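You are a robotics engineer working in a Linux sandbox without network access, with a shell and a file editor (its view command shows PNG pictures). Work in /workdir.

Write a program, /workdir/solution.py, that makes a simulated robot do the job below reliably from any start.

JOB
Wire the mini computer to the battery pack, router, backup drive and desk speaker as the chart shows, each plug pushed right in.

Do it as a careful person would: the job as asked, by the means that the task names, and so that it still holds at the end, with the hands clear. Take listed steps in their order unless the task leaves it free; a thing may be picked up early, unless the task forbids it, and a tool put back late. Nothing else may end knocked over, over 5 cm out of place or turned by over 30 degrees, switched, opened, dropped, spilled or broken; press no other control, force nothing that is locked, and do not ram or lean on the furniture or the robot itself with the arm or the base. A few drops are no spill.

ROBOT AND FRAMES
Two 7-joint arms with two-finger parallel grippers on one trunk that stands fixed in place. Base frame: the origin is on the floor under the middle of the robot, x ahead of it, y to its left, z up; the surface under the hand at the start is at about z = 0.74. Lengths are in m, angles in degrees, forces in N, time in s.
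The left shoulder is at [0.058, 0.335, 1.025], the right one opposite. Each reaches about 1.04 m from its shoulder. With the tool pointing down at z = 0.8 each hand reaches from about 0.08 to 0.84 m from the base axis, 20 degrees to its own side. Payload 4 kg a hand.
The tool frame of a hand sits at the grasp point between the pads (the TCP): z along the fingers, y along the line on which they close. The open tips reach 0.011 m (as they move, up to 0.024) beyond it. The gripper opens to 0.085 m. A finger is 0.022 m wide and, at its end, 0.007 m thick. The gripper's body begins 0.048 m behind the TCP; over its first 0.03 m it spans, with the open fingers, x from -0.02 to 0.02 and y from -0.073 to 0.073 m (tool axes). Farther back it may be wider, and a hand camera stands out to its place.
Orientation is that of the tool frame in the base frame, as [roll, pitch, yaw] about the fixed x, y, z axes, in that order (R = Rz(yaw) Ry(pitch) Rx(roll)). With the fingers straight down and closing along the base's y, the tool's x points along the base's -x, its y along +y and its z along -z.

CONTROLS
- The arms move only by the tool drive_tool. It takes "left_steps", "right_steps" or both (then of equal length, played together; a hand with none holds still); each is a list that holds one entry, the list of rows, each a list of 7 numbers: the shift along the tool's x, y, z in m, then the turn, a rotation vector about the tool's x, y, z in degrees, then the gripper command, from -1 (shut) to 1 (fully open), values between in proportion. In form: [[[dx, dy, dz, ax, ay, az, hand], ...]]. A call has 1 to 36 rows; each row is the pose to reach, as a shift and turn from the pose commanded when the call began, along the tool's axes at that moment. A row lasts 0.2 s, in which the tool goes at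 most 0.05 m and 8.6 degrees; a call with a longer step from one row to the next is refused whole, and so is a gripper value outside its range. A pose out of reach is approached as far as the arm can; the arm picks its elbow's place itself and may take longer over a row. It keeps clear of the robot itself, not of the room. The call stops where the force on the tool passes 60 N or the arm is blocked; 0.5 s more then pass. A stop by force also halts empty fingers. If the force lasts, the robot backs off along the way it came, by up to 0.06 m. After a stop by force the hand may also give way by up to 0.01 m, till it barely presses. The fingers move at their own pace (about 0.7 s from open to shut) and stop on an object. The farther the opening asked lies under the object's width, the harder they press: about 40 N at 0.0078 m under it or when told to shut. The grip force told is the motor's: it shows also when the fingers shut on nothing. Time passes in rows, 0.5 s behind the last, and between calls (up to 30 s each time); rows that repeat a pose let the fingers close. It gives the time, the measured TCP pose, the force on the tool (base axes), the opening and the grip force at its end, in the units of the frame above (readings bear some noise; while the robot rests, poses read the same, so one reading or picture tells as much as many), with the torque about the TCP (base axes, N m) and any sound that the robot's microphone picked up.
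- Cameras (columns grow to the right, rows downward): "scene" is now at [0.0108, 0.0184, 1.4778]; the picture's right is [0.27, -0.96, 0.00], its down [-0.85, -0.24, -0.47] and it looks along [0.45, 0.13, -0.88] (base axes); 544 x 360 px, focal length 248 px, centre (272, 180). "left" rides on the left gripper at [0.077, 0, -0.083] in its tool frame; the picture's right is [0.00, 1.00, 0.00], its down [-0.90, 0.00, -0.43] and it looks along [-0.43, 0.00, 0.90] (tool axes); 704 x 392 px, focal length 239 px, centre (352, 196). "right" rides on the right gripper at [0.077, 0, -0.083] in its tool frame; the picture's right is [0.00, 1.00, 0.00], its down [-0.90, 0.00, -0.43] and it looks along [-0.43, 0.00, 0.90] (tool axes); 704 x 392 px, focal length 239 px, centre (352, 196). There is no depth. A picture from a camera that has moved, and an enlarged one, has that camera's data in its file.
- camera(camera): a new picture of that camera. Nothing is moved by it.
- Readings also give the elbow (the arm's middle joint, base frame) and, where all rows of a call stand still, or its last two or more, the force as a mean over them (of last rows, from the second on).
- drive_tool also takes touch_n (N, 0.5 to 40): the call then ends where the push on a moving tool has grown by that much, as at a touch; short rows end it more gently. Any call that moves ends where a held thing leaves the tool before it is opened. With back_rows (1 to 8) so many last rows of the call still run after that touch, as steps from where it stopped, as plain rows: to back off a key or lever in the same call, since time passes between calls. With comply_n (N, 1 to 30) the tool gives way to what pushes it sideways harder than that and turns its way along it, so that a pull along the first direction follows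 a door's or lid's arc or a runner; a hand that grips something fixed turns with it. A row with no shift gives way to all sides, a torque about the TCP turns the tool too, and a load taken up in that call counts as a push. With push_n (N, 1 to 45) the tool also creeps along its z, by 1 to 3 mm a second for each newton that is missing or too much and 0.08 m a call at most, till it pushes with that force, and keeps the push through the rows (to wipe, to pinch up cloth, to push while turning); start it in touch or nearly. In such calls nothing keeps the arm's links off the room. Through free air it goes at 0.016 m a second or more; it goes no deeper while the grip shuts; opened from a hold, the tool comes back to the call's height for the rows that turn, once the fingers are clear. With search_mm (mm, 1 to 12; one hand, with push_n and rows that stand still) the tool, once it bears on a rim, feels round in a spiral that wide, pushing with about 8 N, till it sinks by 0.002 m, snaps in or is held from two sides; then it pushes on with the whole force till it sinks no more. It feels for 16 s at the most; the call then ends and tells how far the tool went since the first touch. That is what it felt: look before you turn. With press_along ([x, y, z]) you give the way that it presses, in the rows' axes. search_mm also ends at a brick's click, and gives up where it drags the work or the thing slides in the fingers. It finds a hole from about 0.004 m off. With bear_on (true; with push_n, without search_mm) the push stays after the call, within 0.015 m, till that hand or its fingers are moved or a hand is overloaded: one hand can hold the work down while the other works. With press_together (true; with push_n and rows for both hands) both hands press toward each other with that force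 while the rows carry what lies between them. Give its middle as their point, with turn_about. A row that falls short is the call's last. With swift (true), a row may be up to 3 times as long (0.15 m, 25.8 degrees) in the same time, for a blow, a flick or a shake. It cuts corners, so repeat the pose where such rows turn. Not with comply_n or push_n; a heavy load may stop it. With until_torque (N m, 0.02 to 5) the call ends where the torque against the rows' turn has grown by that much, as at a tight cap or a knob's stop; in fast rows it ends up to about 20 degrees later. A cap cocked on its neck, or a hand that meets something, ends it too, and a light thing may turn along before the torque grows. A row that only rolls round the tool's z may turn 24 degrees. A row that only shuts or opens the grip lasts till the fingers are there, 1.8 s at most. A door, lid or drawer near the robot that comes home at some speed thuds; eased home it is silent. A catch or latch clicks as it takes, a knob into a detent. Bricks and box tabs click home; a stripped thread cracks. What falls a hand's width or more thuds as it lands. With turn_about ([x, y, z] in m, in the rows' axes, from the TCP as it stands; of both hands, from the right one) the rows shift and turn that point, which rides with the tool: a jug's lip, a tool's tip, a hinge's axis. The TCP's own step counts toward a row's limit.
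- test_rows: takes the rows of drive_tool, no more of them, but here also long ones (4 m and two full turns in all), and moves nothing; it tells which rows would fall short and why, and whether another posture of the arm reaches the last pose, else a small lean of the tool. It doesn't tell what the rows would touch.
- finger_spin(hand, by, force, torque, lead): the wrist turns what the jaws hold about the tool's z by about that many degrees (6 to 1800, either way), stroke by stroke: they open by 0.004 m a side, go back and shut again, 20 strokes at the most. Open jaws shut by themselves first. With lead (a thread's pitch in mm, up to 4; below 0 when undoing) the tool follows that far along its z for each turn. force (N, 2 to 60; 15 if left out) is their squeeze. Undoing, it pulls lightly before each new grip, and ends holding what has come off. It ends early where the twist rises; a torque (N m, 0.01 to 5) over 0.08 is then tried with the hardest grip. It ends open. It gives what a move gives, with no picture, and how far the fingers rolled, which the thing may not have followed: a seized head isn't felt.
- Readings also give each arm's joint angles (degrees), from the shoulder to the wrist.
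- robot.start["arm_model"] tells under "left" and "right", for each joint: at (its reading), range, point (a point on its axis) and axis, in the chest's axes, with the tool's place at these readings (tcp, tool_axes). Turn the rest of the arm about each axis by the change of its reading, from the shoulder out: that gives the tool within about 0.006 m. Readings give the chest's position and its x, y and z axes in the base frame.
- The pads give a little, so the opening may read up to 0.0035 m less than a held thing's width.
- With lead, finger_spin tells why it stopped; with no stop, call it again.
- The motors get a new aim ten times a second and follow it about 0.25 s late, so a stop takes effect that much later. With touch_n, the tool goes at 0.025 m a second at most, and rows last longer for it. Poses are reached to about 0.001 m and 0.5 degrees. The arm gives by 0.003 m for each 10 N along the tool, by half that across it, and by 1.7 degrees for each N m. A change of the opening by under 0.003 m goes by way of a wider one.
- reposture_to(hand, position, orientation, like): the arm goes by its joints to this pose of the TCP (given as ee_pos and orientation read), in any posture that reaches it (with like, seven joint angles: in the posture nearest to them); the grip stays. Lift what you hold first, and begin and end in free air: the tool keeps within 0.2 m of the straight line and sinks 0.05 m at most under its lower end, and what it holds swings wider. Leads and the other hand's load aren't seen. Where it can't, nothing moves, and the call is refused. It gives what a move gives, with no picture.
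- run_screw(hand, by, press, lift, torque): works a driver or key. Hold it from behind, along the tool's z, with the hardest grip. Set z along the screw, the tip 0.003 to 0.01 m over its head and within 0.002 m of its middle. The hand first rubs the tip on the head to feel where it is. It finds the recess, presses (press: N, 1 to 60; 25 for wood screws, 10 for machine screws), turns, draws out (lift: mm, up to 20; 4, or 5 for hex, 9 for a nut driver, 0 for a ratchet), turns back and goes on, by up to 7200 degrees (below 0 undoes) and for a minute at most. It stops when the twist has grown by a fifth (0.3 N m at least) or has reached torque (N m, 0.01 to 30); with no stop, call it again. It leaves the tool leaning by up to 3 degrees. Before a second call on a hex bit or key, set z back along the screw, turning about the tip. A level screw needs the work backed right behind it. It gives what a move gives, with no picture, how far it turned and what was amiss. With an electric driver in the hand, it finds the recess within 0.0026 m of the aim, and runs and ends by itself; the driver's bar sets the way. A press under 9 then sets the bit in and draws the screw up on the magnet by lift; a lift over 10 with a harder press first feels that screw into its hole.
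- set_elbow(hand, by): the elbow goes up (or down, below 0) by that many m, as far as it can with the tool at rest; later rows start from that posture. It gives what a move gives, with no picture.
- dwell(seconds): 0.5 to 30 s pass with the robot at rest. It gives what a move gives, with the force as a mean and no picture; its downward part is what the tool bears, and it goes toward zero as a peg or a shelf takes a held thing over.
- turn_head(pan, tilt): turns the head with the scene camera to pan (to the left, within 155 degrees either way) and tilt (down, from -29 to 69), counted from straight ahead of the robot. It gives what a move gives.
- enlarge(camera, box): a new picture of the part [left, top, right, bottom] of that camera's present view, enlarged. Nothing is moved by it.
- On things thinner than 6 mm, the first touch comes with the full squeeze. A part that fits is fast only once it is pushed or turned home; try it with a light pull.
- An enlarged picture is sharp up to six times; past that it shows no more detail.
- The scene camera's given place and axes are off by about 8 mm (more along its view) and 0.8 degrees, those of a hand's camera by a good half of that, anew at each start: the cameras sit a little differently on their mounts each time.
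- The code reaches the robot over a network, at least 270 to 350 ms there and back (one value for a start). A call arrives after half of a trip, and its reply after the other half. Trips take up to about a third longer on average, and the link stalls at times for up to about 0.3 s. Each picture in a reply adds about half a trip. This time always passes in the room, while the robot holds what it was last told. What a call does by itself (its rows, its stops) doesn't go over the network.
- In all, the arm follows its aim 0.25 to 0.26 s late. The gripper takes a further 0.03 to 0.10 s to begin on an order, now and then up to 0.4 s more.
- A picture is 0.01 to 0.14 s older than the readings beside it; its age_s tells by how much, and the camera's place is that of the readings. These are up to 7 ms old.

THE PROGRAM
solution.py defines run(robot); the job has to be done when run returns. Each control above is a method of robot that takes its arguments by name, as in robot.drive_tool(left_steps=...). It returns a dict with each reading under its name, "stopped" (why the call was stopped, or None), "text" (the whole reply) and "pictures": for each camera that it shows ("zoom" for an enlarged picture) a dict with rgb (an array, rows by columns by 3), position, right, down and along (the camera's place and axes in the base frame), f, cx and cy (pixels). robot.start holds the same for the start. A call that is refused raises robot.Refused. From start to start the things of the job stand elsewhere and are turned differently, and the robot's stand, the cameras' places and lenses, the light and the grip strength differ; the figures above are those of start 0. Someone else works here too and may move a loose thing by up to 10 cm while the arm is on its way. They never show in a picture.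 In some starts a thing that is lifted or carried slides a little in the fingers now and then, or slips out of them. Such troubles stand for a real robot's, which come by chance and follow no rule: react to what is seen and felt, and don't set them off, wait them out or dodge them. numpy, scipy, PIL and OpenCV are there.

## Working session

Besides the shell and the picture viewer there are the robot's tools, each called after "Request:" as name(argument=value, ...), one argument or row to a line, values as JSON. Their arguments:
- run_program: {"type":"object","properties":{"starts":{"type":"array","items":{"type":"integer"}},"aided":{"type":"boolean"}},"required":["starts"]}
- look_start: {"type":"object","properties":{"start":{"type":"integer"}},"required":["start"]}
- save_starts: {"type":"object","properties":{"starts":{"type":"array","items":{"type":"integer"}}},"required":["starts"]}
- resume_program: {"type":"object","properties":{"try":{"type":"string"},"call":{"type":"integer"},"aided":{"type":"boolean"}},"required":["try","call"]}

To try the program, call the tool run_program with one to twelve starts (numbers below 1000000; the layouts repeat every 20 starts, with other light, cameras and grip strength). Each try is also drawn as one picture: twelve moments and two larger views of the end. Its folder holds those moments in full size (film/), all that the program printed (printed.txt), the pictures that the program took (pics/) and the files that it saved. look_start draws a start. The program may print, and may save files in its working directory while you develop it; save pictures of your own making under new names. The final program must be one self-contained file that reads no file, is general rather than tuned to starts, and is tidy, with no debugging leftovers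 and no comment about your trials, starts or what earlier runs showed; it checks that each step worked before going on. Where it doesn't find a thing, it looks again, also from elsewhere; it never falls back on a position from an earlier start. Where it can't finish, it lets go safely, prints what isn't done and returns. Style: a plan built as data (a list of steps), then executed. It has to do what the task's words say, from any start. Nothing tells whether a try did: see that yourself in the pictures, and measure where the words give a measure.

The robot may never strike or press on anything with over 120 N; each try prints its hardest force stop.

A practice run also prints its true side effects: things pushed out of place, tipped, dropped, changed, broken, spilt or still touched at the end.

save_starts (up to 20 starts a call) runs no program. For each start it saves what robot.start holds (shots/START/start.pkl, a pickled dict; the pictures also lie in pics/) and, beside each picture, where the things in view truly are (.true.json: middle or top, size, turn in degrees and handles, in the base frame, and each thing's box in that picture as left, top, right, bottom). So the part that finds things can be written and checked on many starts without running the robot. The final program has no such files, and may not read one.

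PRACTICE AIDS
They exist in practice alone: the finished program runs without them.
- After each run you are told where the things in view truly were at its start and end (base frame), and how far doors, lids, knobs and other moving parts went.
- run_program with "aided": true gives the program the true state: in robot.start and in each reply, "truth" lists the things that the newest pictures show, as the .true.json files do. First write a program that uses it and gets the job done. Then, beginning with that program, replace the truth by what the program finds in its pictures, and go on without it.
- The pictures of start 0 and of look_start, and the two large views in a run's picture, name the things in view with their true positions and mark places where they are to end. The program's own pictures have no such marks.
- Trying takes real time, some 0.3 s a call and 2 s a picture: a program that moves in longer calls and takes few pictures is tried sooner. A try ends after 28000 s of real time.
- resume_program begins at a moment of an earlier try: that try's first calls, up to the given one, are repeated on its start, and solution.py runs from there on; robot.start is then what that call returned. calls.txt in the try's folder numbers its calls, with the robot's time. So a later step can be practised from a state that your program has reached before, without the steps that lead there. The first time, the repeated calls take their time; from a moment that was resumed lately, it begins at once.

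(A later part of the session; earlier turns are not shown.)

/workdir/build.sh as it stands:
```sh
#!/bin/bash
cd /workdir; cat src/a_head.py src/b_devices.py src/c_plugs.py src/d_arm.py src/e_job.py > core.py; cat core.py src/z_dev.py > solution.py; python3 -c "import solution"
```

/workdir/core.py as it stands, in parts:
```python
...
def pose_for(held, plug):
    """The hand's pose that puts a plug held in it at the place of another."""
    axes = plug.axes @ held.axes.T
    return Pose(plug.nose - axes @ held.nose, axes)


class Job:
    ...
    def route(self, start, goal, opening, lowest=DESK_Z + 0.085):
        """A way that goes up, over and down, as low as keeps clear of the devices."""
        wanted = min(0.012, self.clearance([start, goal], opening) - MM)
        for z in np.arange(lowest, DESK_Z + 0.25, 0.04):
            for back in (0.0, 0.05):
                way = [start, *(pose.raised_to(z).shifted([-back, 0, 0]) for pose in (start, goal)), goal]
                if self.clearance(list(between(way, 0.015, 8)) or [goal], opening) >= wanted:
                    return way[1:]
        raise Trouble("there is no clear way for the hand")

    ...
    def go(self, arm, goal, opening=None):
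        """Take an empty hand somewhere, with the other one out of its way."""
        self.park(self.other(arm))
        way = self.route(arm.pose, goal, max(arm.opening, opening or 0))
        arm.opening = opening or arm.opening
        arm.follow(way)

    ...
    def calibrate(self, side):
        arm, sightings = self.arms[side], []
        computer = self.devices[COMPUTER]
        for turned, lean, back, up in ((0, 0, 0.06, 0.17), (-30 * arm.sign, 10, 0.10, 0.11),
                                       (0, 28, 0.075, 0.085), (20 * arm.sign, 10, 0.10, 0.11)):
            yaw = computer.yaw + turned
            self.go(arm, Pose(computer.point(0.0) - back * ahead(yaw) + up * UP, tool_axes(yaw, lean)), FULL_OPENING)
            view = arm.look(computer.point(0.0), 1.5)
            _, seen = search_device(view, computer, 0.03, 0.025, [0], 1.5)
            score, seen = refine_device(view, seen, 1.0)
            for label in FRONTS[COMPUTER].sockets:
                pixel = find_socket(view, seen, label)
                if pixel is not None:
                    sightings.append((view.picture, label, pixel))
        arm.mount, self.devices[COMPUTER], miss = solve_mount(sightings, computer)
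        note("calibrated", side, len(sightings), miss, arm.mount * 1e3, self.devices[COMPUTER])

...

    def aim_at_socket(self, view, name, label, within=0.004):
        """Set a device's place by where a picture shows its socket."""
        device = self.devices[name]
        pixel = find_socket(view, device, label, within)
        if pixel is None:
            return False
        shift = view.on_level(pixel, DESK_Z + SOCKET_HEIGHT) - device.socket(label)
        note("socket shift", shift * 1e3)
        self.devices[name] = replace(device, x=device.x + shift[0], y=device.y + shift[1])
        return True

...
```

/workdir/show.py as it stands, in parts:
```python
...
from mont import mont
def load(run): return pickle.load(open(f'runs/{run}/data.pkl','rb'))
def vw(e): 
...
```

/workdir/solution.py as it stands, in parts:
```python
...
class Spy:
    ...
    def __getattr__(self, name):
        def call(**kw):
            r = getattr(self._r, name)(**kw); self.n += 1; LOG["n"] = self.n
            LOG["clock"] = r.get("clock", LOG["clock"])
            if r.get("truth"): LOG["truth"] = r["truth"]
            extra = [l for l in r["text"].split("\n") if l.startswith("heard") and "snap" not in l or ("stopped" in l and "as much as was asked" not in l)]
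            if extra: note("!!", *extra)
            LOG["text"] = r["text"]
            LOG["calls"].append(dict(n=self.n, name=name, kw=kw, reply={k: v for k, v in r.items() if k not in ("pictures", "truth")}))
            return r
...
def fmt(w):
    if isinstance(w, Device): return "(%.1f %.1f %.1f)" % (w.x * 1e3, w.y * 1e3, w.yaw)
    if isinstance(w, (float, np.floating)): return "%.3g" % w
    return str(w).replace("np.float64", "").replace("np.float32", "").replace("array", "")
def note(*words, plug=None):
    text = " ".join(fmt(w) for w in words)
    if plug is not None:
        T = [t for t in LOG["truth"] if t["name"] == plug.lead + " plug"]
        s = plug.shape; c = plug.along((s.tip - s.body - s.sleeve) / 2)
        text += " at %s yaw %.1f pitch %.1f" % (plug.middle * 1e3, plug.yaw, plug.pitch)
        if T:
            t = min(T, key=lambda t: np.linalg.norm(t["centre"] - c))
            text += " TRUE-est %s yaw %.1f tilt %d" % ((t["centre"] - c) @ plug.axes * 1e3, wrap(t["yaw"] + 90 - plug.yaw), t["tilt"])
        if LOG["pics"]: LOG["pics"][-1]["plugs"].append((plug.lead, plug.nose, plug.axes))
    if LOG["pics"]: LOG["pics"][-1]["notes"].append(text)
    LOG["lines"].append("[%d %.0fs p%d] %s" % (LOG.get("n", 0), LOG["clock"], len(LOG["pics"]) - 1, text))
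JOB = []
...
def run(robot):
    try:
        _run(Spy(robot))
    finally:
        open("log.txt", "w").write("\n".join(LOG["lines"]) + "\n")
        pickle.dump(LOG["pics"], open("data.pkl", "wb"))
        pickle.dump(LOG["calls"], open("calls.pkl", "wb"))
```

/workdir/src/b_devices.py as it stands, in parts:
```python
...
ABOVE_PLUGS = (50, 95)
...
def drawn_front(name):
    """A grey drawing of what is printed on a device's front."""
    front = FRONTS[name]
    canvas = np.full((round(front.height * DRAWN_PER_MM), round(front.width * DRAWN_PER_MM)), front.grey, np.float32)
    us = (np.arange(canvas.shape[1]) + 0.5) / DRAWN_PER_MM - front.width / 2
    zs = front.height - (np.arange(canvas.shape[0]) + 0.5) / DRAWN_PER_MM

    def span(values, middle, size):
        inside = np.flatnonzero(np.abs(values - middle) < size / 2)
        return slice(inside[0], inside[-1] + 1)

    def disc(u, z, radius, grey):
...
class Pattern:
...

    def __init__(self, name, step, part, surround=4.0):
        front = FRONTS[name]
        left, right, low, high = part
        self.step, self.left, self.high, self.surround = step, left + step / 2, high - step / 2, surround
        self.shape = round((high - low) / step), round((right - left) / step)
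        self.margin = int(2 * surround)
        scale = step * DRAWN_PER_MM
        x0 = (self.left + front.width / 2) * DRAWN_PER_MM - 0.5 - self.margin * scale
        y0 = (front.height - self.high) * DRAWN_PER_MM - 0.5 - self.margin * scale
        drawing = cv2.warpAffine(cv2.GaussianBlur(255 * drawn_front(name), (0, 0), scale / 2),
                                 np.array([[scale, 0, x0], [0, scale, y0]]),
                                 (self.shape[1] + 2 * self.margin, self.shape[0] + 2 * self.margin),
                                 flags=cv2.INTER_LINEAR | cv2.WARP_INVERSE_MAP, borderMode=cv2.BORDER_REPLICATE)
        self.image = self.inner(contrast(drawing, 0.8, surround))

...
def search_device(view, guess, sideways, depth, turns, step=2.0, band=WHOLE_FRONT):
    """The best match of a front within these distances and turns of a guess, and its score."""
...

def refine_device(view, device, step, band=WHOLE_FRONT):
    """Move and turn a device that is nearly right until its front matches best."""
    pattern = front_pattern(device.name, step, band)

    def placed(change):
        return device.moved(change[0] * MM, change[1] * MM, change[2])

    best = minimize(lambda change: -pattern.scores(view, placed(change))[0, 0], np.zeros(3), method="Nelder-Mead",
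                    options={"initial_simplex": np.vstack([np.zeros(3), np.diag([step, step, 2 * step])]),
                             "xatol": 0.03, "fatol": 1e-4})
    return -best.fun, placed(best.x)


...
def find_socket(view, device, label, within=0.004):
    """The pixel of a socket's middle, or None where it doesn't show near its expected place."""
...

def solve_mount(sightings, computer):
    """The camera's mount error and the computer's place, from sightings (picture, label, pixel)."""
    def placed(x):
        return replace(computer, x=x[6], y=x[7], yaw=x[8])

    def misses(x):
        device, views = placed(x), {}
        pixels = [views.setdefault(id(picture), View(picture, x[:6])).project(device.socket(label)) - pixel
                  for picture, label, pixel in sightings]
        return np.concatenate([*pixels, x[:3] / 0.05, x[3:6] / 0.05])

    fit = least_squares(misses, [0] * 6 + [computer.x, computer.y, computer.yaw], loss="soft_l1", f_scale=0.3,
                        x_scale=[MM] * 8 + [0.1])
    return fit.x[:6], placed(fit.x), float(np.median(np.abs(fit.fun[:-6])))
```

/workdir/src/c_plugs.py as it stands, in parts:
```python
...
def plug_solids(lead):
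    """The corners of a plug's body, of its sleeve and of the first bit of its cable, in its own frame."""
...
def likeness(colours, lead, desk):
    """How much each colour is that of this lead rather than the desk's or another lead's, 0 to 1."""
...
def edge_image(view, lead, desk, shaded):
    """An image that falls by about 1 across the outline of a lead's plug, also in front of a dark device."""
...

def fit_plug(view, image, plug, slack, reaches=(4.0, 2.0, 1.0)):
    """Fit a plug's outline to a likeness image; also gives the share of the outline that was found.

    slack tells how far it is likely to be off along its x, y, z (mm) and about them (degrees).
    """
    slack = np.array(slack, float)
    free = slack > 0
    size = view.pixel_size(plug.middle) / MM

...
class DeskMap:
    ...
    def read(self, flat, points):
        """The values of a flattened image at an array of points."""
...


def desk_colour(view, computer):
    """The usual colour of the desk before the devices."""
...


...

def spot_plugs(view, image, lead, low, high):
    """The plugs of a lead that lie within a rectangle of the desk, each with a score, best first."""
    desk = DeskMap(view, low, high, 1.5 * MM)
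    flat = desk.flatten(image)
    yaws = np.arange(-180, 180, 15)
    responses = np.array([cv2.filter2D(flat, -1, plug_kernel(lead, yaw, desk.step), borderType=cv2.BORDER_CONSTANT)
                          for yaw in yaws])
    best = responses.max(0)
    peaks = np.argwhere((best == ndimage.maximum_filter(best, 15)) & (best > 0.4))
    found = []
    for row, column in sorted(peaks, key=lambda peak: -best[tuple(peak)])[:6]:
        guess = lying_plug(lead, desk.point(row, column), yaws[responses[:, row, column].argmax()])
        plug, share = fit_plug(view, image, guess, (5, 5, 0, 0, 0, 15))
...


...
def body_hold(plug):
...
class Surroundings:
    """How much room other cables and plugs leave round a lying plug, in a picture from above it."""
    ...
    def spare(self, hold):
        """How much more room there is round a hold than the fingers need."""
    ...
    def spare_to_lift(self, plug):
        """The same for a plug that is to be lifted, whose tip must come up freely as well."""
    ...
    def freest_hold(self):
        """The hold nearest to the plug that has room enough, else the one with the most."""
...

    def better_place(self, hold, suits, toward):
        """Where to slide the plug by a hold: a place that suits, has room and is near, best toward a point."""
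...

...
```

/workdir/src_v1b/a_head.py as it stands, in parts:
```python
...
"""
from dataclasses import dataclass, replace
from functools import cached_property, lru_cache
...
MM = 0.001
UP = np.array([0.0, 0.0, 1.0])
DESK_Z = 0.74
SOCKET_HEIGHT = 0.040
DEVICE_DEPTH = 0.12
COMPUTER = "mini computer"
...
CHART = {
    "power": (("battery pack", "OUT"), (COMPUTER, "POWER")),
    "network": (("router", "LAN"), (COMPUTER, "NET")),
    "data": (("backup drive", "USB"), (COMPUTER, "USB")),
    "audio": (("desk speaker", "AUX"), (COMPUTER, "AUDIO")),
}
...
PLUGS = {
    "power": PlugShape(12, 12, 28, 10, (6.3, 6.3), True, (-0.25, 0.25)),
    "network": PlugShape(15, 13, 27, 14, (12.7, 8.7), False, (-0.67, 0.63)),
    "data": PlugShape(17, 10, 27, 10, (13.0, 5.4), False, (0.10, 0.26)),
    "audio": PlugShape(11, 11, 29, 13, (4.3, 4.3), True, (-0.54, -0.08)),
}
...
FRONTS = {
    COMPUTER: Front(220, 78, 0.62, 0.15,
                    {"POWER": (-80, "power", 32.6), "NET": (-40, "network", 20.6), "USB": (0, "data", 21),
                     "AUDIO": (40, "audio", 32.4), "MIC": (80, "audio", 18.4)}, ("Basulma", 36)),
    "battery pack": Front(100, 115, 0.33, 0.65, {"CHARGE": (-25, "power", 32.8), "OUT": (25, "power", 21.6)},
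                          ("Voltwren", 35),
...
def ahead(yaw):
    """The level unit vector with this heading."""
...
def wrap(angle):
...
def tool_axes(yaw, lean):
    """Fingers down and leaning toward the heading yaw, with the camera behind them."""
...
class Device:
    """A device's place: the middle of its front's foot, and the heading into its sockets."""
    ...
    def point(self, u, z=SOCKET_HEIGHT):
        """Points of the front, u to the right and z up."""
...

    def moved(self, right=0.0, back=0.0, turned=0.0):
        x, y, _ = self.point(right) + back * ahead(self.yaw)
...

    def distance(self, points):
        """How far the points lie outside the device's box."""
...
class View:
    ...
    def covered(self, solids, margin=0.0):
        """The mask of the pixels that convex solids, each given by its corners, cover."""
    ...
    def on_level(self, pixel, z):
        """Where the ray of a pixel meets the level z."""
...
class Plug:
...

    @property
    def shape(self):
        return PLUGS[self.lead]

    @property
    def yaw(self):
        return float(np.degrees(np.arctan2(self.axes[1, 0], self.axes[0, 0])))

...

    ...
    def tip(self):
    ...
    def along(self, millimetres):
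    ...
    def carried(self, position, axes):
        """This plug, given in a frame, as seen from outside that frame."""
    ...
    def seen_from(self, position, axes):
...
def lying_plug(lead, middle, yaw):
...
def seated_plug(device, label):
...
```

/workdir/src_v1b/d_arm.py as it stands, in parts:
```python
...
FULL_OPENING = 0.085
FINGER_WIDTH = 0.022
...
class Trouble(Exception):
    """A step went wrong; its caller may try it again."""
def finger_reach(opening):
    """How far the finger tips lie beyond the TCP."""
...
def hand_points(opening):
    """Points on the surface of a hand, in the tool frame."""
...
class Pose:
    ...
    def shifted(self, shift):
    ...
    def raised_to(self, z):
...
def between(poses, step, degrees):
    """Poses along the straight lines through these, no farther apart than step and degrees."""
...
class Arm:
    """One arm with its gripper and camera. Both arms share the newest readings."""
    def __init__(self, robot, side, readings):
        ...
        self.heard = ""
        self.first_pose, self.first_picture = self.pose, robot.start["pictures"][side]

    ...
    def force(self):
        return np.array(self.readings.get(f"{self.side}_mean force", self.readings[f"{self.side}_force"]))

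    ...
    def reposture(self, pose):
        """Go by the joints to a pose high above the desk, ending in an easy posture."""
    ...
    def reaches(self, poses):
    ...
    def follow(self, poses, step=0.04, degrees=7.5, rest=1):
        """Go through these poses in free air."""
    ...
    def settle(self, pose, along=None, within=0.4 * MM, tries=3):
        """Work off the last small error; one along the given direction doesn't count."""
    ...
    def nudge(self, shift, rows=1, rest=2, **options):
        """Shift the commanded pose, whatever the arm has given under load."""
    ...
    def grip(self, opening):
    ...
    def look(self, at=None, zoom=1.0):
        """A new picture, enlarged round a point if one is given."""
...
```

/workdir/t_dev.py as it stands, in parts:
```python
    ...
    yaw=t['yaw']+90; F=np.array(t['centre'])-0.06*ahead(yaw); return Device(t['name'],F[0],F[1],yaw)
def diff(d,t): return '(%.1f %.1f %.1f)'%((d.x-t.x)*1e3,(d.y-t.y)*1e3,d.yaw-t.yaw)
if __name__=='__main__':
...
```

```bash
cd /workdir && cat > src/e_job.py <<'E'

# ---------------------------------------------------------------- the job

LEAN = 16.0             # the fingers lean toward the tip, so that the hand stays off the device
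CARRY_HEIGHT = 0.068    # a carried plug passes over the leads that are already in
LOOK_HEIGHT = 0.175     # a hand that only looks stays above the tallest device
STAND_OFF = 0.020       # from the tip to the socket, for the last look
MOUTH = 0.003           # a tip that is deeper than this is guided by the socket
AIMS = ((0, 0), (0, 0), (0, 1.3), (0, -1.3), (1.3, 0), (-1.3, 0))   # mm to the left and up, tried in turn


def grasp_pose(hold, lean=LEAN, turned=0.0):
    """Where the hand takes a hold, with the lower corners of its finger tips on the desk."""
    axes = tool_axes(hold.yaw + turned, lean)
    tips = np.array([*hold.point[:2], DESK_Z + FINGER_WIDTH / 2 * abs(np.sin(np.radians(lean)))])
    return Pose(tips - finger_reach(hold.width) * axes[:, 2], axes)


def in_hand(plug, pose):
    return plug.seen_from(pose.position, pose.axes)


def pose_for(held, plug):
    """The hand's pose that puts a plug held in it at the place of another."""
    axes = plug.axes @ held.axes.T
    return Pose(plug.nose - axes @ held.nose, axes)


class Job:
    """What is known of the desk, and the steps of the work. An end is a device's name and a socket's label."""

    def __init__(self, robot):
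        readings = dict(robot.start)
        self.arms = {side: Arm(robot, side, readings) for side in ("left", "right")}
        self.mishaps = (Trouble, robot.Refused, ValueError, cv2.error)
        self.devices = {}
        self.desk_colour = {}
        self.seated = set()
        self.misgrasped = False

    def socket(self, end):
        return self.devices[end[0]].socket(end[1])

    def seat(self, end):
        return seated_plug(self.devices[end[0]], end[1])

    def other(self, arm):
        return self.arms["right" if arm.side == "left" else "left"]

    # ---- getting about

    def clearance(self, poses, opening):
        points = np.vstack([pose.placed(hand_points(round(opening, 3))) for pose in poses])
        points = points[points[:, 2] < DESK_Z + 0.2]
        return min([device.distance(points).min(initial=1.0) for device in self.devices.values()], default=1.0)

    def route(self, start, goal, opening, lowest=DESK_Z + 0.085):
        """A way that goes up, over and down, as low as keeps clear of the devices."""
        wanted = min(0.012, self.clearance([start, goal], opening) - MM)
        for z, back in product(np.arange(lowest, DESK_Z + 0.25, 0.04), (0.0, 0.05)):
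            way = [start, *(pose.raised_to(z).shifted([-back, 0, 0]) for pose in (start, goal)), goal]
            if self.clearance(list(between(way, 0.015, 8)) or [goal], opening) >= wanted:
                return way[1:]
        raise Trouble("there is no clear way for the hand")

    def rest_pose(self, arm):
        middle = self.devices[COMPUTER].y if self.devices else 0.0
        return Pose(np.array([0.45, middle / 2 + arm.sign * 0.5, 1.06]), tool_axes(arm.sign * 45, 0))

    def park(self, arm):
        rest = self.rest_pose(arm)
        if np.linalg.norm(arm.pose.position - rest.position) > 0.06:
            arm.follow(self.route(arm.pose, rest, arm.opening, DESK_Z + 0.2), rest=0)

    def go(self, arm, goal, opening):
        """Take an empty hand somewhere, with the other one out of its way."""
        self.park(self.other(arm))
        way = self.route(arm.pose, goal, max(arm.opening, opening))
        arm.opening = opening
        arm.follow(way)

    def let_go(self, arm):
        """Take the load off the fingers, open them a little and draw them back."""
        arm.nudge(arm.force * 0.4 * MM)
        arm.grip(min(arm.width + 0.012, FULL_OPENING))
        arm.follow([arm.pose.shifted(-0.05 * arm.pose.axes[:, 2])], step=0.015, rest=0)

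    def withdraw(self):
        """Bring both hands to rest, empty and in an easy posture, from wherever they are."""
        for arm in self.arms.values():
            with suppress(*self.mishaps):
                if arm.opening == 0:
                    self.let_go(arm)
            with suppress(*self.mishaps):
                self.park(arm)
            with suppress(*self.mishaps):
                if arm.pose.position[2] > DESK_Z + 0.25:
                    arm.reposture(self.rest_pose(arm))

    # ---- finding the devices

    def survey(self):
        """Find all devices from afar, with more pictures and a wider search while one is missing."""
        views = []
        for x, y, lean, depth in ((0.38, 0.19, 35, 0.05), (0.36, 0.30, 40, 0.12), (0.44, 0.10, 25, 0.12)):
            for arm in self.arms.values():
                arm.reposture(Pose(np.array([x, arm.sign * y - 0.03, 1.0]), tool_axes(0, lean)))
                views.append(arm.look())
                arm.reposture(self.rest_pose(arm))
            devices = spot_devices(views, depth)
            if len(devices) == len(FRONTS):
                break
        if COMPUTER not in devices:
            raise Trouble("the computer is not to be seen")
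        self.devices.update(devices)

    def calibrate(self, side):
        """Work out how a hand's camera sits, from the computer's sockets seen from four sides."""
        arm, sightings = self.arms[side], []
        self.locate(arm, COMPUTER)
        computer = self.devices[COMPUTER]
        self.desk_colour[side] = desk_colour(arm.look(), computer)
        for turned, lean, back, up in ((0, 0, 0.06, 0.17), (-30 * arm.sign, 10, 0.10, 0.11),
                                       (0, 28, 0.075, 0.085), (20 * arm.sign, 10, 0.10, 0.11)):
            yaw = computer.yaw + turned
            self.go(arm, Pose(computer.point(0.0, up) - back * ahead(yaw), tool_axes(yaw, lean)), FULL_OPENING)
            view = arm.look(computer.point(0.0), 1.5)
            _, seen = search_device(view, computer, 0.03, 0.025, [0], 1.5)
            _, seen = refine_device(view, seen, 1.0)
            pixels = {label: find_socket(view, seen, label) for label in FRONTS[COMPUTER].sockets}
            sightings += [(view.picture, label, pixel) for label, pixel in pixels.items() if pixel is not None]
        if len(sightings) < 12:
            raise Trouble("too few of the computer's sockets were seen")
        mount, computer, miss = solve_mount(sightings, computer)
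        if miss > 0.3:
            raise Trouble("the pictures of the computer's sockets don't agree")
        arm.mount, self.devices[COMPUTER] = mount, computer

    def locate(self, arm, name, turned=0.0):
        """Look closely at a device's front and note its place; if it isn't there, seek it from afar."""
        for again in (False, True):
            if again:
                self.park(arm)
                self.survey()
            if name in self.devices:
                device = self.devices[name]
                yaw = device.yaw + turned
                self.go(arm, Pose(device.point(0.0, LOOK_HEIGHT) - 0.06 * ahead(yaw), tool_axes(yaw, 12)), FULL_OPENING)
                view = arm.look(device.point(0.0, 0.04), 2.2 if name == COMPUTER else 2.8)
                _, device = search_device(view, device, 0.035, 0.03, range(-9, 10, 3), 1.0, ABOVE_PLUGS)
                for step in (1.0, 0.5):
                    score, device = refine_device(view, device, step, ABOVE_PLUGS)
                if score > 0.48:
                    self.devices[name] = device
                    return view
        raise Trouble(f"the {name} is not to be seen")

    def aim_at_socket(self, view, end):
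        """Set a device's place by where a picture shows its empty socket; tells whether it does."""
        device = self.devices[end[0]]
        pixel = find_socket(view, device, end[1])
        if pixel is not None:
            shift = view.on_level(pixel, DESK_Z + SOCKET_HEIGHT) - self.socket(end)
            self.devices[end[0]] = replace(device, x=device.x + shift[0], y=device.y + shift[1])
        return pixel is not None

    def examine(self, arm, end):
        """Whether a socket has its plug right in or is empty; a plug that is partly in is pushed home."""
        for turned in (0, -15 * arm.sign, 15 * arm.sign):
            view = self.locate(arm, end[0], turned)
            seat = self.seat(end)
            image = edge_image(view, seat.lead, self.desk_colour[arm.side], shaded=False)
            fits = (fit_plug(view, image, replace(seat, nose=seat.along(-out)), (6, 1.5, 0, 0, 0, 4), (6, 3, 1.5, 1))
                    for out in (0, 8))
            plug, share = max(fits, key=lambda fit: fit[1])
            if share < 0.6:
                if self.aim_at_socket(view, end):
                    return False
            elif (seat.nose - plug.nose) @ seat.axes[:, 0] < 3 * MM:
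                self.seated.add(end)
                return True
            else:
                self.reseat(arm, plug, end)
        raise Trouble(f"the {end[0]}'s {end[1]} socket is neither empty nor rightly filled")

    # ---- finding the plugs

    def lead_images(self, arm, view, leads, hidden):
        """Where a picture shows the colour of each lead, leaving out fingers, devices and the plugs at some ends."""
        solids = [*view.fingers, *(device.corners for device in self.devices.values()),
                  *(seat.placed(plug_solids(seat.lead)[0]) for seat in map(self.seat, hidden))]
        shown = ~view.covered(solids, 3 * MM)
        return {lead: likeness(view.colours, lead, self.desk_colour[arm.side]) * shown for lead in leads}

    def loose_plugs(self, arm, view, lead, middle, half):
        """The loose plugs of a lead that a picture shows within a rectangle of the desk, the clearest first."""
        image = self.lead_images(arm, view, [lead], self.seated)[lead]
        return [plug for score, plug in spot_plugs(view, image, lead, middle[:2] - half, middle[:2] + half) if score > 0.6]

    def plug_near(self, arm, view, plug, within):
        plugs = self.loose_plugs(arm, view, plug.lead, plug.middle, within + 0.04)
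        nearest = min(plugs, key=lambda found: np.linalg.norm(found.middle - plug.middle), default=None)
        if nearest is None or np.linalg.norm(nearest.middle - plug.middle) > within:
            raise Trouble(f"the {plug.lead} plug is no longer where it was seen")
        return nearest

    def choose(self, arm, lead, ends):
        """A loose plug and the empty socket for it, paired so that the lead doesn't cross itself."""
        x, y = self.devices[COMPUTER].x, np.mean([self.socket(end)[1] for end in CHART[lead]])
        plugs = []
        for aside, lean in ((0.0, 0), (0.0, -20), (0.15, -10), (-0.15, -10)):
            self.go(arm, Pose(np.array([x - 0.09, y + aside, 0.99]), tool_axes(0, lean)), FULL_OPENING)
            found = self.loose_plugs(arm, arm.look(), lead, np.array([x - 0.17, y + aside]), np.array([0.2, 0.34]))
            plugs += [plug for plug in found if all(np.linalg.norm(plug.middle - old.middle) > 0.015 for old in plugs)]
            if len(plugs) >= len(ends):
                break
        if not plugs:
            raise Trouble(f"no loose {lead} plug is to be seen")
        plugs = sorted(plugs[:len(ends)], key=lambda plug: plug.middle[1])
        ends = sorted(ends, key=lambda end: self.socket(end)[1])
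        pairs = zip(plugs, ends) if len(plugs) == len(ends) else product(plugs, ends)
        return min(pairs, key=lambda pair: np.linalg.norm(pair[0].tip - self.socket(pair[1])))

    def look_down(self, arm, plug):
        """See from straight above what lies round a plug or hangs over it."""
        x, y, _ = plug.along(-25)
        self.go(arm, Pose(np.array([max(x + 0.058, 0.40), y, DESK_Z + LOOK_HEIGHT]), tool_axes(0, -12)), FULL_OPENING)
        view = arm.look(plug.along(-25), 1.3)
        return Surroundings(view, self.plug_near(arm, view, plug, 0.08), self.lead_images(arm, view, PLUGS, ()))

    # ---- taking a plug

    def can_take(self, arm, grasp, hold):
        beyond = grasp.shifted([-0.008, 0, -0.003])
        return (self.clearance([grasp, grasp.shifted(0.05 * UP)], hold.opening) > 0.008
                and arm.reaches([grasp.shifted(0.1 * UP), beyond]))

    def is_handy(self, plug):
        """Whether a plug lies before the row of devices, neither close to one nor to the robot."""
        sides = [device.y for device in self.devices.values()]
        return (plug.middle[0] > 0.40 and min(sides) < plug.middle[1] < max(sides)
                and all(plug.tip[0] < device.x and device.distance(plug.tip) > 0.05 for device in self.devices.values()))

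    def prepare(self, arm, plug, end):
        """Slide a plug elsewhere if it lies by another cable or where the hand can't take it; gives its place."""
        for _ in range(3):
            around = self.look_down(arm, plug)
            plug, hold = around.plug, body_hold(around.plug)
            if (not self.misgrasped and around.spare_to_lift(plug) > 0 and abs(plug.yaw) < 60
                    and self.can_take(arm, grasp_pose(hold), hold)):
                break
            self.misgrasped = False
            plug = self.slide(arm, around, end)
        return plug

    def slide(self, arm, around, end):
        """Draw a plug over the desk by its body or its cable, with any hand and slant that can."""
        hold = around.freest_hold()
        place = around.better_place(hold, self.is_handy, self.socket(end))
        for hand, turned, lean in product((arm, self.other(arm)), (0, 180), (0, -15, 15)):
            grasp = grasp_pose(hold, lean, turned)
            release = pose_for(in_hand(around.plug, grasp), place)
            if self.can_take(hand, grasp, hold) and self.can_take(hand, release, hold):
                self.go(hand, grasp.shifted(0.05 * UP), hold.opening)
                self.close_on(hand, grasp, hold)
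                hand.follow([grasp.shifted(0.008 * UP), release.shifted(0.008 * UP)], step=0.008, degrees=4)
                self.set_down(hand)
                return place
        raise Trouble(f"no hand can get at the {place.lead} plug")

    def close_on(self, arm, grasp, hold):
        """Lower the fingers to the desk on both sides of a hold and shut them."""
        arm.follow([grasp.shifted(0.03 * UP), grasp.shifted(0.016 * UP)], step=0.015)
        arm.settle(grasp.shifted(0.016 * UP), UP, 0.7 * MM)
        arm.nudge(-0.02 * UP, rows=10, rest=0, touch_n=3)
        self.misgrasped = True
        if arm.pose.position[2] > grasp.position[2] + 3 * MM:
            raise Trouble("the fingers came down on something")
        arm.grip(0.0)
        if abs(arm.width - hold.width) > 1.5 * MM:
            raise Trouble("the fingers didn't shut on the lead alone")
        self.misgrasped = False

    def set_down(self, arm):
        arm.nudge(-0.02 * UP, rows=10, rest=0, touch_n=3)
        self.let_go(arm)

    def pick(self, arm, plug):
        """Grip a lying plug after a last close look; gives its place in the hand."""
        self.go(arm, grasp_pose(body_hold(plug)).shifted(0.05 * UP), body_hold(plug).opening)
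        plug = self.plug_near(arm, arm.look(plug.middle, 3.0), plug, 0.015)
        self.close_on(arm, grasp_pose(body_hold(plug)), body_hold(plug))
        across = arm.pose.axes[:, 1]
        middle = plug.middle - across * ((plug.middle - arm.pose.position) @ across)
        return in_hand(lying_plug(plug.lead, middle, np.degrees(np.arctan2(-across[0], across[1]))), arm.pose)

    # ---- plugging in

    def before(self, held, end, gap):
        """The hand's pose with the held plug's tip that far before a socket."""
        seat = self.seat(end)
        return pose_for(held, seat).shifted(-(gap + held.shape.tip * MM) * seat.axes[:, 0])

    def carry(self, arm, goal):
        """Take a held plug over the other leads to above a pose."""
        start, goal = (pose.raised_to(DESK_Z + CARRY_HEIGHT + 0.02) for pose in (arm.pose, goal))
        arm.follow([start, *self.route(start, goal, 0.02, start.position[2])], step=0.02, degrees=6, rest=0)

    def line_up(self, arm, held, end):
        """Hold a plug before its socket and see both in one picture; gives its place in the hand."""
        arm.follow([self.before(held, end, gap) for gap in (STAND_OFF + 0.008, STAND_OFF)], step=0.012)
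        plug = held.carried(arm.pose.position, arm.pose.axes)
        view = arm.look(plug.along(-5), 4.5)
        image = edge_image(view, plug.lead, self.desk_colour[arm.side], shaded=True)
        seen, share = fit_plug(view, image, plug, (4, 1, 0, 0, 4, 1), (6, 3, 1.5, 1))
        slip = (seen.middle - plug.middle) @ plug.axes[:, 0] / MM
        if share < 0.4 or abs(slip) > 3.5 or abs(seen.pitch - plug.pitch) > 5.5:
            raise Trouble(f"the {plug.lead} plug has shifted in the fingers")
        if not self.aim_at_socket(view, end):
            raise Trouble(f"the {end[0]}'s {end[1]} socket is no longer where it was seen")
        return replace(held, nose=held.along(slip))

    def push(self, arm, mouth, frame):
        """Push a held plug in, from the pose with its tip at the socket's mouth on; tells whether it snapped.

        Up to the mouth the hand keeps to its line; from there on it gives way to the socket.
        """
        arm.heard, rest = "", arm.force
        for _ in range(24):
            offset, force = (arm.pose.position - mouth.position) @ frame, (arm.force - rest) @ frame
            guided = offset[0] > MOUTH
            if "snap" in arm.heard or -force[0] > (25 if guided else 6) or offset[0] > 0.05:
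                break
            aside = np.clip(0.15 * MM * force if guided else -0.7 * offset, -MM, MM)
            if arm.nudge(frame @ [0.0035 if guided else 0.0025, *aside[1:]], rows=2):
                break
        return "snap" in arm.heard

    def insert(self, arm, held, end):
        """Bring a held plug into its socket, aiming a little differently each time that it meets the rim."""
        self.carry(arm, self.before(held, end, 0.05))
        for aim in AIMS:
            seen = self.line_up(arm, held, end)
            frame = self.seat(end).axes
            mouth = self.before(seen, end, 0.0).shifted(frame @ [0, *aim] * MM)
            near = mouth.shifted(-0.003 * frame[:, 0])
            arm.follow([mouth.shifted(-0.008 * frame[:, 0])], step=0.007)
            arm.follow([near], step=0.005)
            arm.settle(near, frame[:, 0])
            if self.push(arm, mouth, frame):
                return
        raise Trouble(f"the {held.lead} plug doesn't go into the {end[0]}")

    def put_back(self, arm, end, grasp):
        """Draw a plug that is still held away from its socket and lay it down."""
        if arm.width > 0.005:
            arm.follow([arm.pose.shifted(-0.035 * self.seat(end).axes[:, 0])], step=0.008, rest=0)
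            self.carry(arm, grasp)
            arm.follow([grasp.shifted(0.014 * UP)], step=0.015)
            self.set_down(arm)

    def plug_in(self, arm, plug, end):
        held, grasp = self.pick(arm, plug), arm.pose
        try:
            self.insert(arm, held, end)
        except self.mishaps:
            self.put_back(arm, end, grasp)
            raise
        self.let_go(arm)

    def reseat(self, arm, plug, end):
        """Grip a plug that hangs partly in its socket and push it home; if it won't go, lay it on the desk."""
        seat = self.seat(end)
        lying = lying_plug(plug.lead, seat.along(-90), seat.yaw)
        grasp = grasp_pose(body_hold(lying))
        held = in_hand(lying, grasp)
        pose = pose_for(held, plug)
        self.go(arm, pose.shifted(-0.05 * pose.axes[:, 2]), body_hold(plug).opening)
        arm.follow([pose], step=0.01)
        arm.grip(0.0)
        if self.push(arm, self.before(held, end, 0.0), seat.axes):
            self.let_go(arm)
        else:
            self.put_back(arm, end, grasp)
            raise Trouble(f"the {plug.lead} plug doesn't go right into the {end[0]}")

    def wire(self, lead):
        """Plug in both ends of a lead; an end counts once a picture shows it right in, with the hand off it."""
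        y = np.mean([self.devices[name].y for name, _ in CHART[lead] if name in self.devices])
        arm = self.arms["left" if y > self.devices[COMPUTER].y else "right"]
        for _ in range(4):
            empty = [end for end in CHART[lead] if end not in self.seated and not self.examine(arm, end)]
            if not empty:
                return
            plug, end = self.choose(arm, lead, empty)
            self.plug_in(arm, self.prepare(arm, plug, end), end)
        raise Trouble(f"a {lead} plug doesn't stay in")

    def recheck(self, lead):
        """Later leads can tug at this one: look at its ends again, and mend them if need be."""
        self.seated -= set(CHART[lead])
        self.wire(lead)


# ---------------------------------------------------------------- the plan

@dataclass(frozen=True)
class Step:
    action: callable
    subjects: tuple = ()
    attempts: int = 3
    vital: bool = False


PLAN = [
    Step(Job.survey, vital=True),
    *(Step(Job.calibrate, (side,), vital=True) for side in ("right", "left")),
    *(Step(Job.wire, (lead,), attempts=8) for lead in CHART),
    *(Step(Job.recheck, (lead,)) for lead in CHART),
]


def carry_out(job, step):
    """Try a step until it works or its attempts are used up; tells whether it worked."""
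    for _ in range(step.attempts):
        try:
            step.action(job, *step.subjects)
            return True
        except job.mishaps as mishap:
            print(step.action.__name__, *step.subjects, "-", mishap)
            job.withdraw()
    return False


def run(robot):
    job = Job(robot)
    for step in PLAN:
        if not carry_out(job, step) and step.vital:
            break
    job.withdraw()
    missing = [f"the {lead} plug is not in the {name}'s {label} socket"
               for lead, ends in CHART.items() for name, label in ends if (name, label) not in job.seated]
    print("Not done: " + "; ".join(missing) if missing else "Done: all four leads are plugged in at both ends.")
E
python3 - <<'E'
s=open('src/a_head.py').read()
s=s.replace('from dataclasses import','from contextlib import suppress\nfrom dataclasses import')
s=s.replace('''    def moved(self, right''','''    @property
    def corners(self):
        front = FRONTS[self.name]
        face = self.point(np.array([-0.5, 0.5, -0.5, 0.5]) * front.width * MM, np.array([0, 0, 1, 1]) * front.height * MM)
        return np.vstack([face, face + DEVICE_DEPTH * ahead(self.yaw)])

    def moved(self, right''')
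open('src/a_head.py','w').write(s)
s=open('src/b_devices.py').read()
s=s.replace('''def refine_device(''','''def spot_devices(views, depth):
    """The devices that these pictures show: the computer, and the others within this depth of its front."""
    def best(guess, *search):
        return max((search_device(view, guess, *search) for view in views), key=lambda found: found[0])

    found = [best(Device(COMPUTER, 0.6, 0.0, 0.0), 0.3, 0.1 + depth, range(-9, 10, 3))]
    computer = found[0][1]
    found += [best(replace(computer, name=name, yaw=0.0), 0.55, depth, range(-25, 26, 5))
              for name in FRONTS if name != COMPUTER]
    return {device.name: device for score, device in found if score > 0.55}


def refine_device(''')
open('src/b_devices.py','w').write(s)
E
cat > src/z_dev.py <<'E'

# ---- development logging (not part of the final program)
import pickle, traceback
np.set_printoptions(precision=1, suppress=True, linewidth=220)
LOG = {"pics": [], "truth": [], "clock": 0, "lines": [], "calls": [], "n": 0}
class Spy:
    def __init__(self, robot):
        self._r = robot; self.start = robot.start; self.Refused = robot.Refused; self.n = 0
    def __getattr__(self, name):
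        def call(**kw):
            r = getattr(self._r, name)(**kw); self.n += 1; LOG["n"] = self.n
            LOG["clock"] = r.get("clock", LOG["clock"])
            if r.get("truth"): LOG["truth"] = r["truth"]
            extra = [l for l in r["text"].split("\n") if l.startswith("heard") and "snap" not in l or ("stopped" in l and "as much as was asked" not in l) or "out of reach" in l]
            if extra: note("!!", *extra)
            LOG["calls"].append(dict(n=self.n, name=name, kw=kw, by=[f.name for f in traceback.extract_stack()[-9:-1] if f.name != "wrapped"], reply={k: v for k, v in r.items() if k not in ("pictures", "truth")}))
            return r
        return call
_view_of = Arm.view_of
def view_of(self, picture):
    v = _view_of(self, picture)
    LOG["pics"].append(dict(side=self.side, pic=picture, mount=self.mount.copy(), pos=self.pose.position, axes=self.pose.axes, width=self.width,
                            truth=LOG["truth"], notes=[], devices={k: (d.x, d.y, d.yaw) for k, d in JOB[0].devices.items()}, seated=set(JOB[0].seated),
                            desk=JOB[0].desk_colour.get(self.side), plugs=[], call=LOG["n"], caller=traceback.extract_stack()[-3].name))
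    return v
Arm.view_of = view_of
def fmt(w):
    if isinstance(w, Device): return "(%.1f %.1f %.1f)" % (w.x * 1e3, w.y * 1e3, w.yaw)
    if isinstance(w, (float, np.floating)): return "%.3g" % w
    return str(w).replace("np.float64", "").replace("np.float32", "").replace("array", "")
def note(*words, plug=None):
    text = " ".join(fmt(w) for w in words)
    if plug is not None:
        T = [t for t in LOG["truth"] if t["name"] == plug.lead + " plug"]
        s = plug.shape; c = plug.along((s.tip - s.body - s.sleeve) / 2)
        text += " at %s yaw %.1f pitch %.1f" % (plug.middle * 1e3, plug.yaw, plug.pitch)
        if T:
            t = min(T, key=lambda t: np.linalg.norm(t["centre"] - c))
            text += " TRUE-est %s yaw %.1f tilt %d" % ((t["centre"] - c) @ plug.axes * 1e3, wrap(t["yaw"] + 90 - plug.yaw), t["tilt"])
        if LOG["pics"]: LOG["pics"][-1]["plugs"].append((plug.lead, plug.nose, plug.axes))
    if LOG["pics"]: LOG["pics"][-1]["notes"].append(text)
    LOG["lines"].append("[%d %.0fs p%d] %s" % (LOG["n"], LOG["clock"], len(LOG["pics"]) - 1, text))
JOB = []
def hook(owner, name, after=None, before=None):
    get = owner.__getitem__ if isinstance(owner, dict) else lambda n: getattr(owner, n)
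    old = get(name)
    def wrapped(*a, **k):
        if before: before(*a)
        r = old(*a, **k)
        if after: after(r, *a)
        return r
    owner.__setitem__(name, wrapped) if isinstance(owner, dict) else setattr(owner, name, wrapped)
def caller(): return traceback.extract_stack()[-4].name
G = globals()
hook(Job, "__init__", before=lambda job, robot: JOB.append(job))
hook(G, "spot_devices", lambda r, *a: note("survey", *r.values()))
hook(G, "solve_mount", lambda r, s, c: note("calibrated", len(s), r[2], r[0] * 1e3, r[1]))
hook(G, "refine_device", lambda r, v, d, step, *a: step == 0.5 and note("located", d.name, r[0], r[1]))
hook(G, "spot_plugs", lambda r, v, i, lead, *a: note("spotted", lead, [(round(float(s), 2), (p.middle[:2] * 1e3).round(), round(p.yaw)) for s, p in r]))
def fitted(r, view, image, plug, slack, *a):
    if a:
        d = r[0].seen_from(plug.nose, plug.axes)
        note("inhand" if slack[0] == 4 else "seatfit", "share %.2f dx %.1f dpitch %.1f" % (r[1], d.middle[0] * 1e3 + plug.shape.body / 2, d.pitch), plug=r[0])
hook(G, "fit_plug", fitted)
hook(Job, "aim_at_socket", lambda r, job, view, end: note("aim", r, (job.socket(end) - LOG["was"]) * 1e3), lambda job, view, end: LOG.update(was=job.socket(end)))
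hook(Job, "examine", lambda r, job, arm, end: note("EXAMINE", *end, r, plug=job.seat(end) if r else None))
hook(Job, "look_down", lambda r, *a: note("down spare %.1f" % (r.spare_to_lift(r.plug) * 1e3), plug=r.plug))
hook(Job, "can_take", lambda r, *a: r or note("can't take"))
hook(Surroundings, "better_place", lambda r, s, hold, *a: note("SLIDE by", hold.width * 1e3, "back %.0f" % np.linalg.norm((hold.point - s.plug.nose) * 1e3), "spare %.1f" % (s.spare(hold) * 1e3), "shift", (r.middle - s.plug.middle) * 1e3, "to spare %.1f" % (s.spare_to_lift(r) * 1e3)))
hook(Job, "plug_near", lambda r, job, arm, view, plug, within: within < 0.02 and note("close", plug=r))
hook(Job, "close_on", lambda r, job, arm, grasp, hold: note("gripped", arm.width * 1e3, (arm.pose.position - grasp.position) * 1e3))
def pushing(job, arm, mouth, frame): LOG["push"] = (len(LOG["calls"]), arm.force, arm.pose.position)
def pushed(r, job, arm, mouth, frame):
    k, zero, p0 = LOG["push"]; s = arm.side
    rows = [((np.array(c["reply"][s + "_ee_pos"]) - mouth.position) @ frame * 1e3, (np.array(c["reply"].get(s + "_mean force", c["reply"][s + "_force"])) - zero) @ frame) for c in LOG["calls"][k:]]
    note("PUSH", r, "n=%d" % len(rows), "F=%.0f" % max([-f[0] for _, f in rows] + [0]), (p0 - mouth.position) @ frame * 1e3, *("%s%.0f" % (o, -f[0]) for o, f in rows))
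hook(Job, "push", pushed, pushing)
hook(Job, "reseat", before=lambda *a: note("RESEAT"))
_run = run
_print = print
def print(*words):
    note("PRINT", *words); _print(*words)
    if words and isinstance(words[-1], Exception) and not isinstance(words[-1], Trouble): note(traceback.format_exc())
def run(robot):
    try:
        _run(Spy(robot))
    finally:
        open("log.txt", "w").write("\n".join(LOG["lines"]) + "\n")
        pickle.dump(LOG["pics"], open("data.pkl", "wb"))
        pickle.dump(LOG["calls"], open("calls.pkl", "wb"))
E
./build.sh && cat > t11.py <<'E'
from show import *
import time
# offline smoke test of Surroundings on an old overview picture
D=load('010_start0'); e=D[34]; print(e['caller'])
v=vw(e); devs={k:Device(k,*d) for k,d in e['devices'].items()}
shown=~v.covered([*v.fingers,*(d.corners for d in devs.values())],3*MM)
ims={l:likeness(v.colours,l,e['desk'])*shown for l in PLUGS}
f=spot_plugs(v,ims['network'],'network',(0.3,-0.2),(0.56,0.3)); print([(s,p.middle) for s,p in f])
t=time.time(); S=Surroundings(v,f[0][1],ims); print(time.time()-t, S.spare_to_lift(S.plug)); h=S.freest_hold(); print(h,S.spare(h))
p=S.better_place(h,lambda p:True,devs['router'].socket('LAN')); print(time.time()-t,p.middle,S.spare_to_lift(p))
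E
python3 t11.py
```

```text
find_loose
[(np.float32(0.8823072), array([0.51982114, 0.06334748, 0.7465    ])), (np.float32(0.40967554), array([0.55097834, 0.00760806, 0.7465    ])), (np.float32(0.3072882), array([0.43825731, 0.00308558, 0.7465    ])), (np.float32(0.30239737), array([ 0.37333284, -0.02602559,  0.7465    ])), (np.float32(0.2980316), array([ 0.42496154, -0.02036863,  0.7465    ])), (np.float32(0.28940022), array([ 0.35210471, -0.02136657,  0.7465    ]))]
0.2651658058166504 -0.011347925588144276
Hold(point=array([0.44855838, 0.06045652, 0.7465    ]), yaw=np.float64(-5.5097240283630455), width=0.0045) 0.002282949478136259
0.48719072341918945 [0.55982114 0.09334748 0.7465    ] 0.014219545588852571
```

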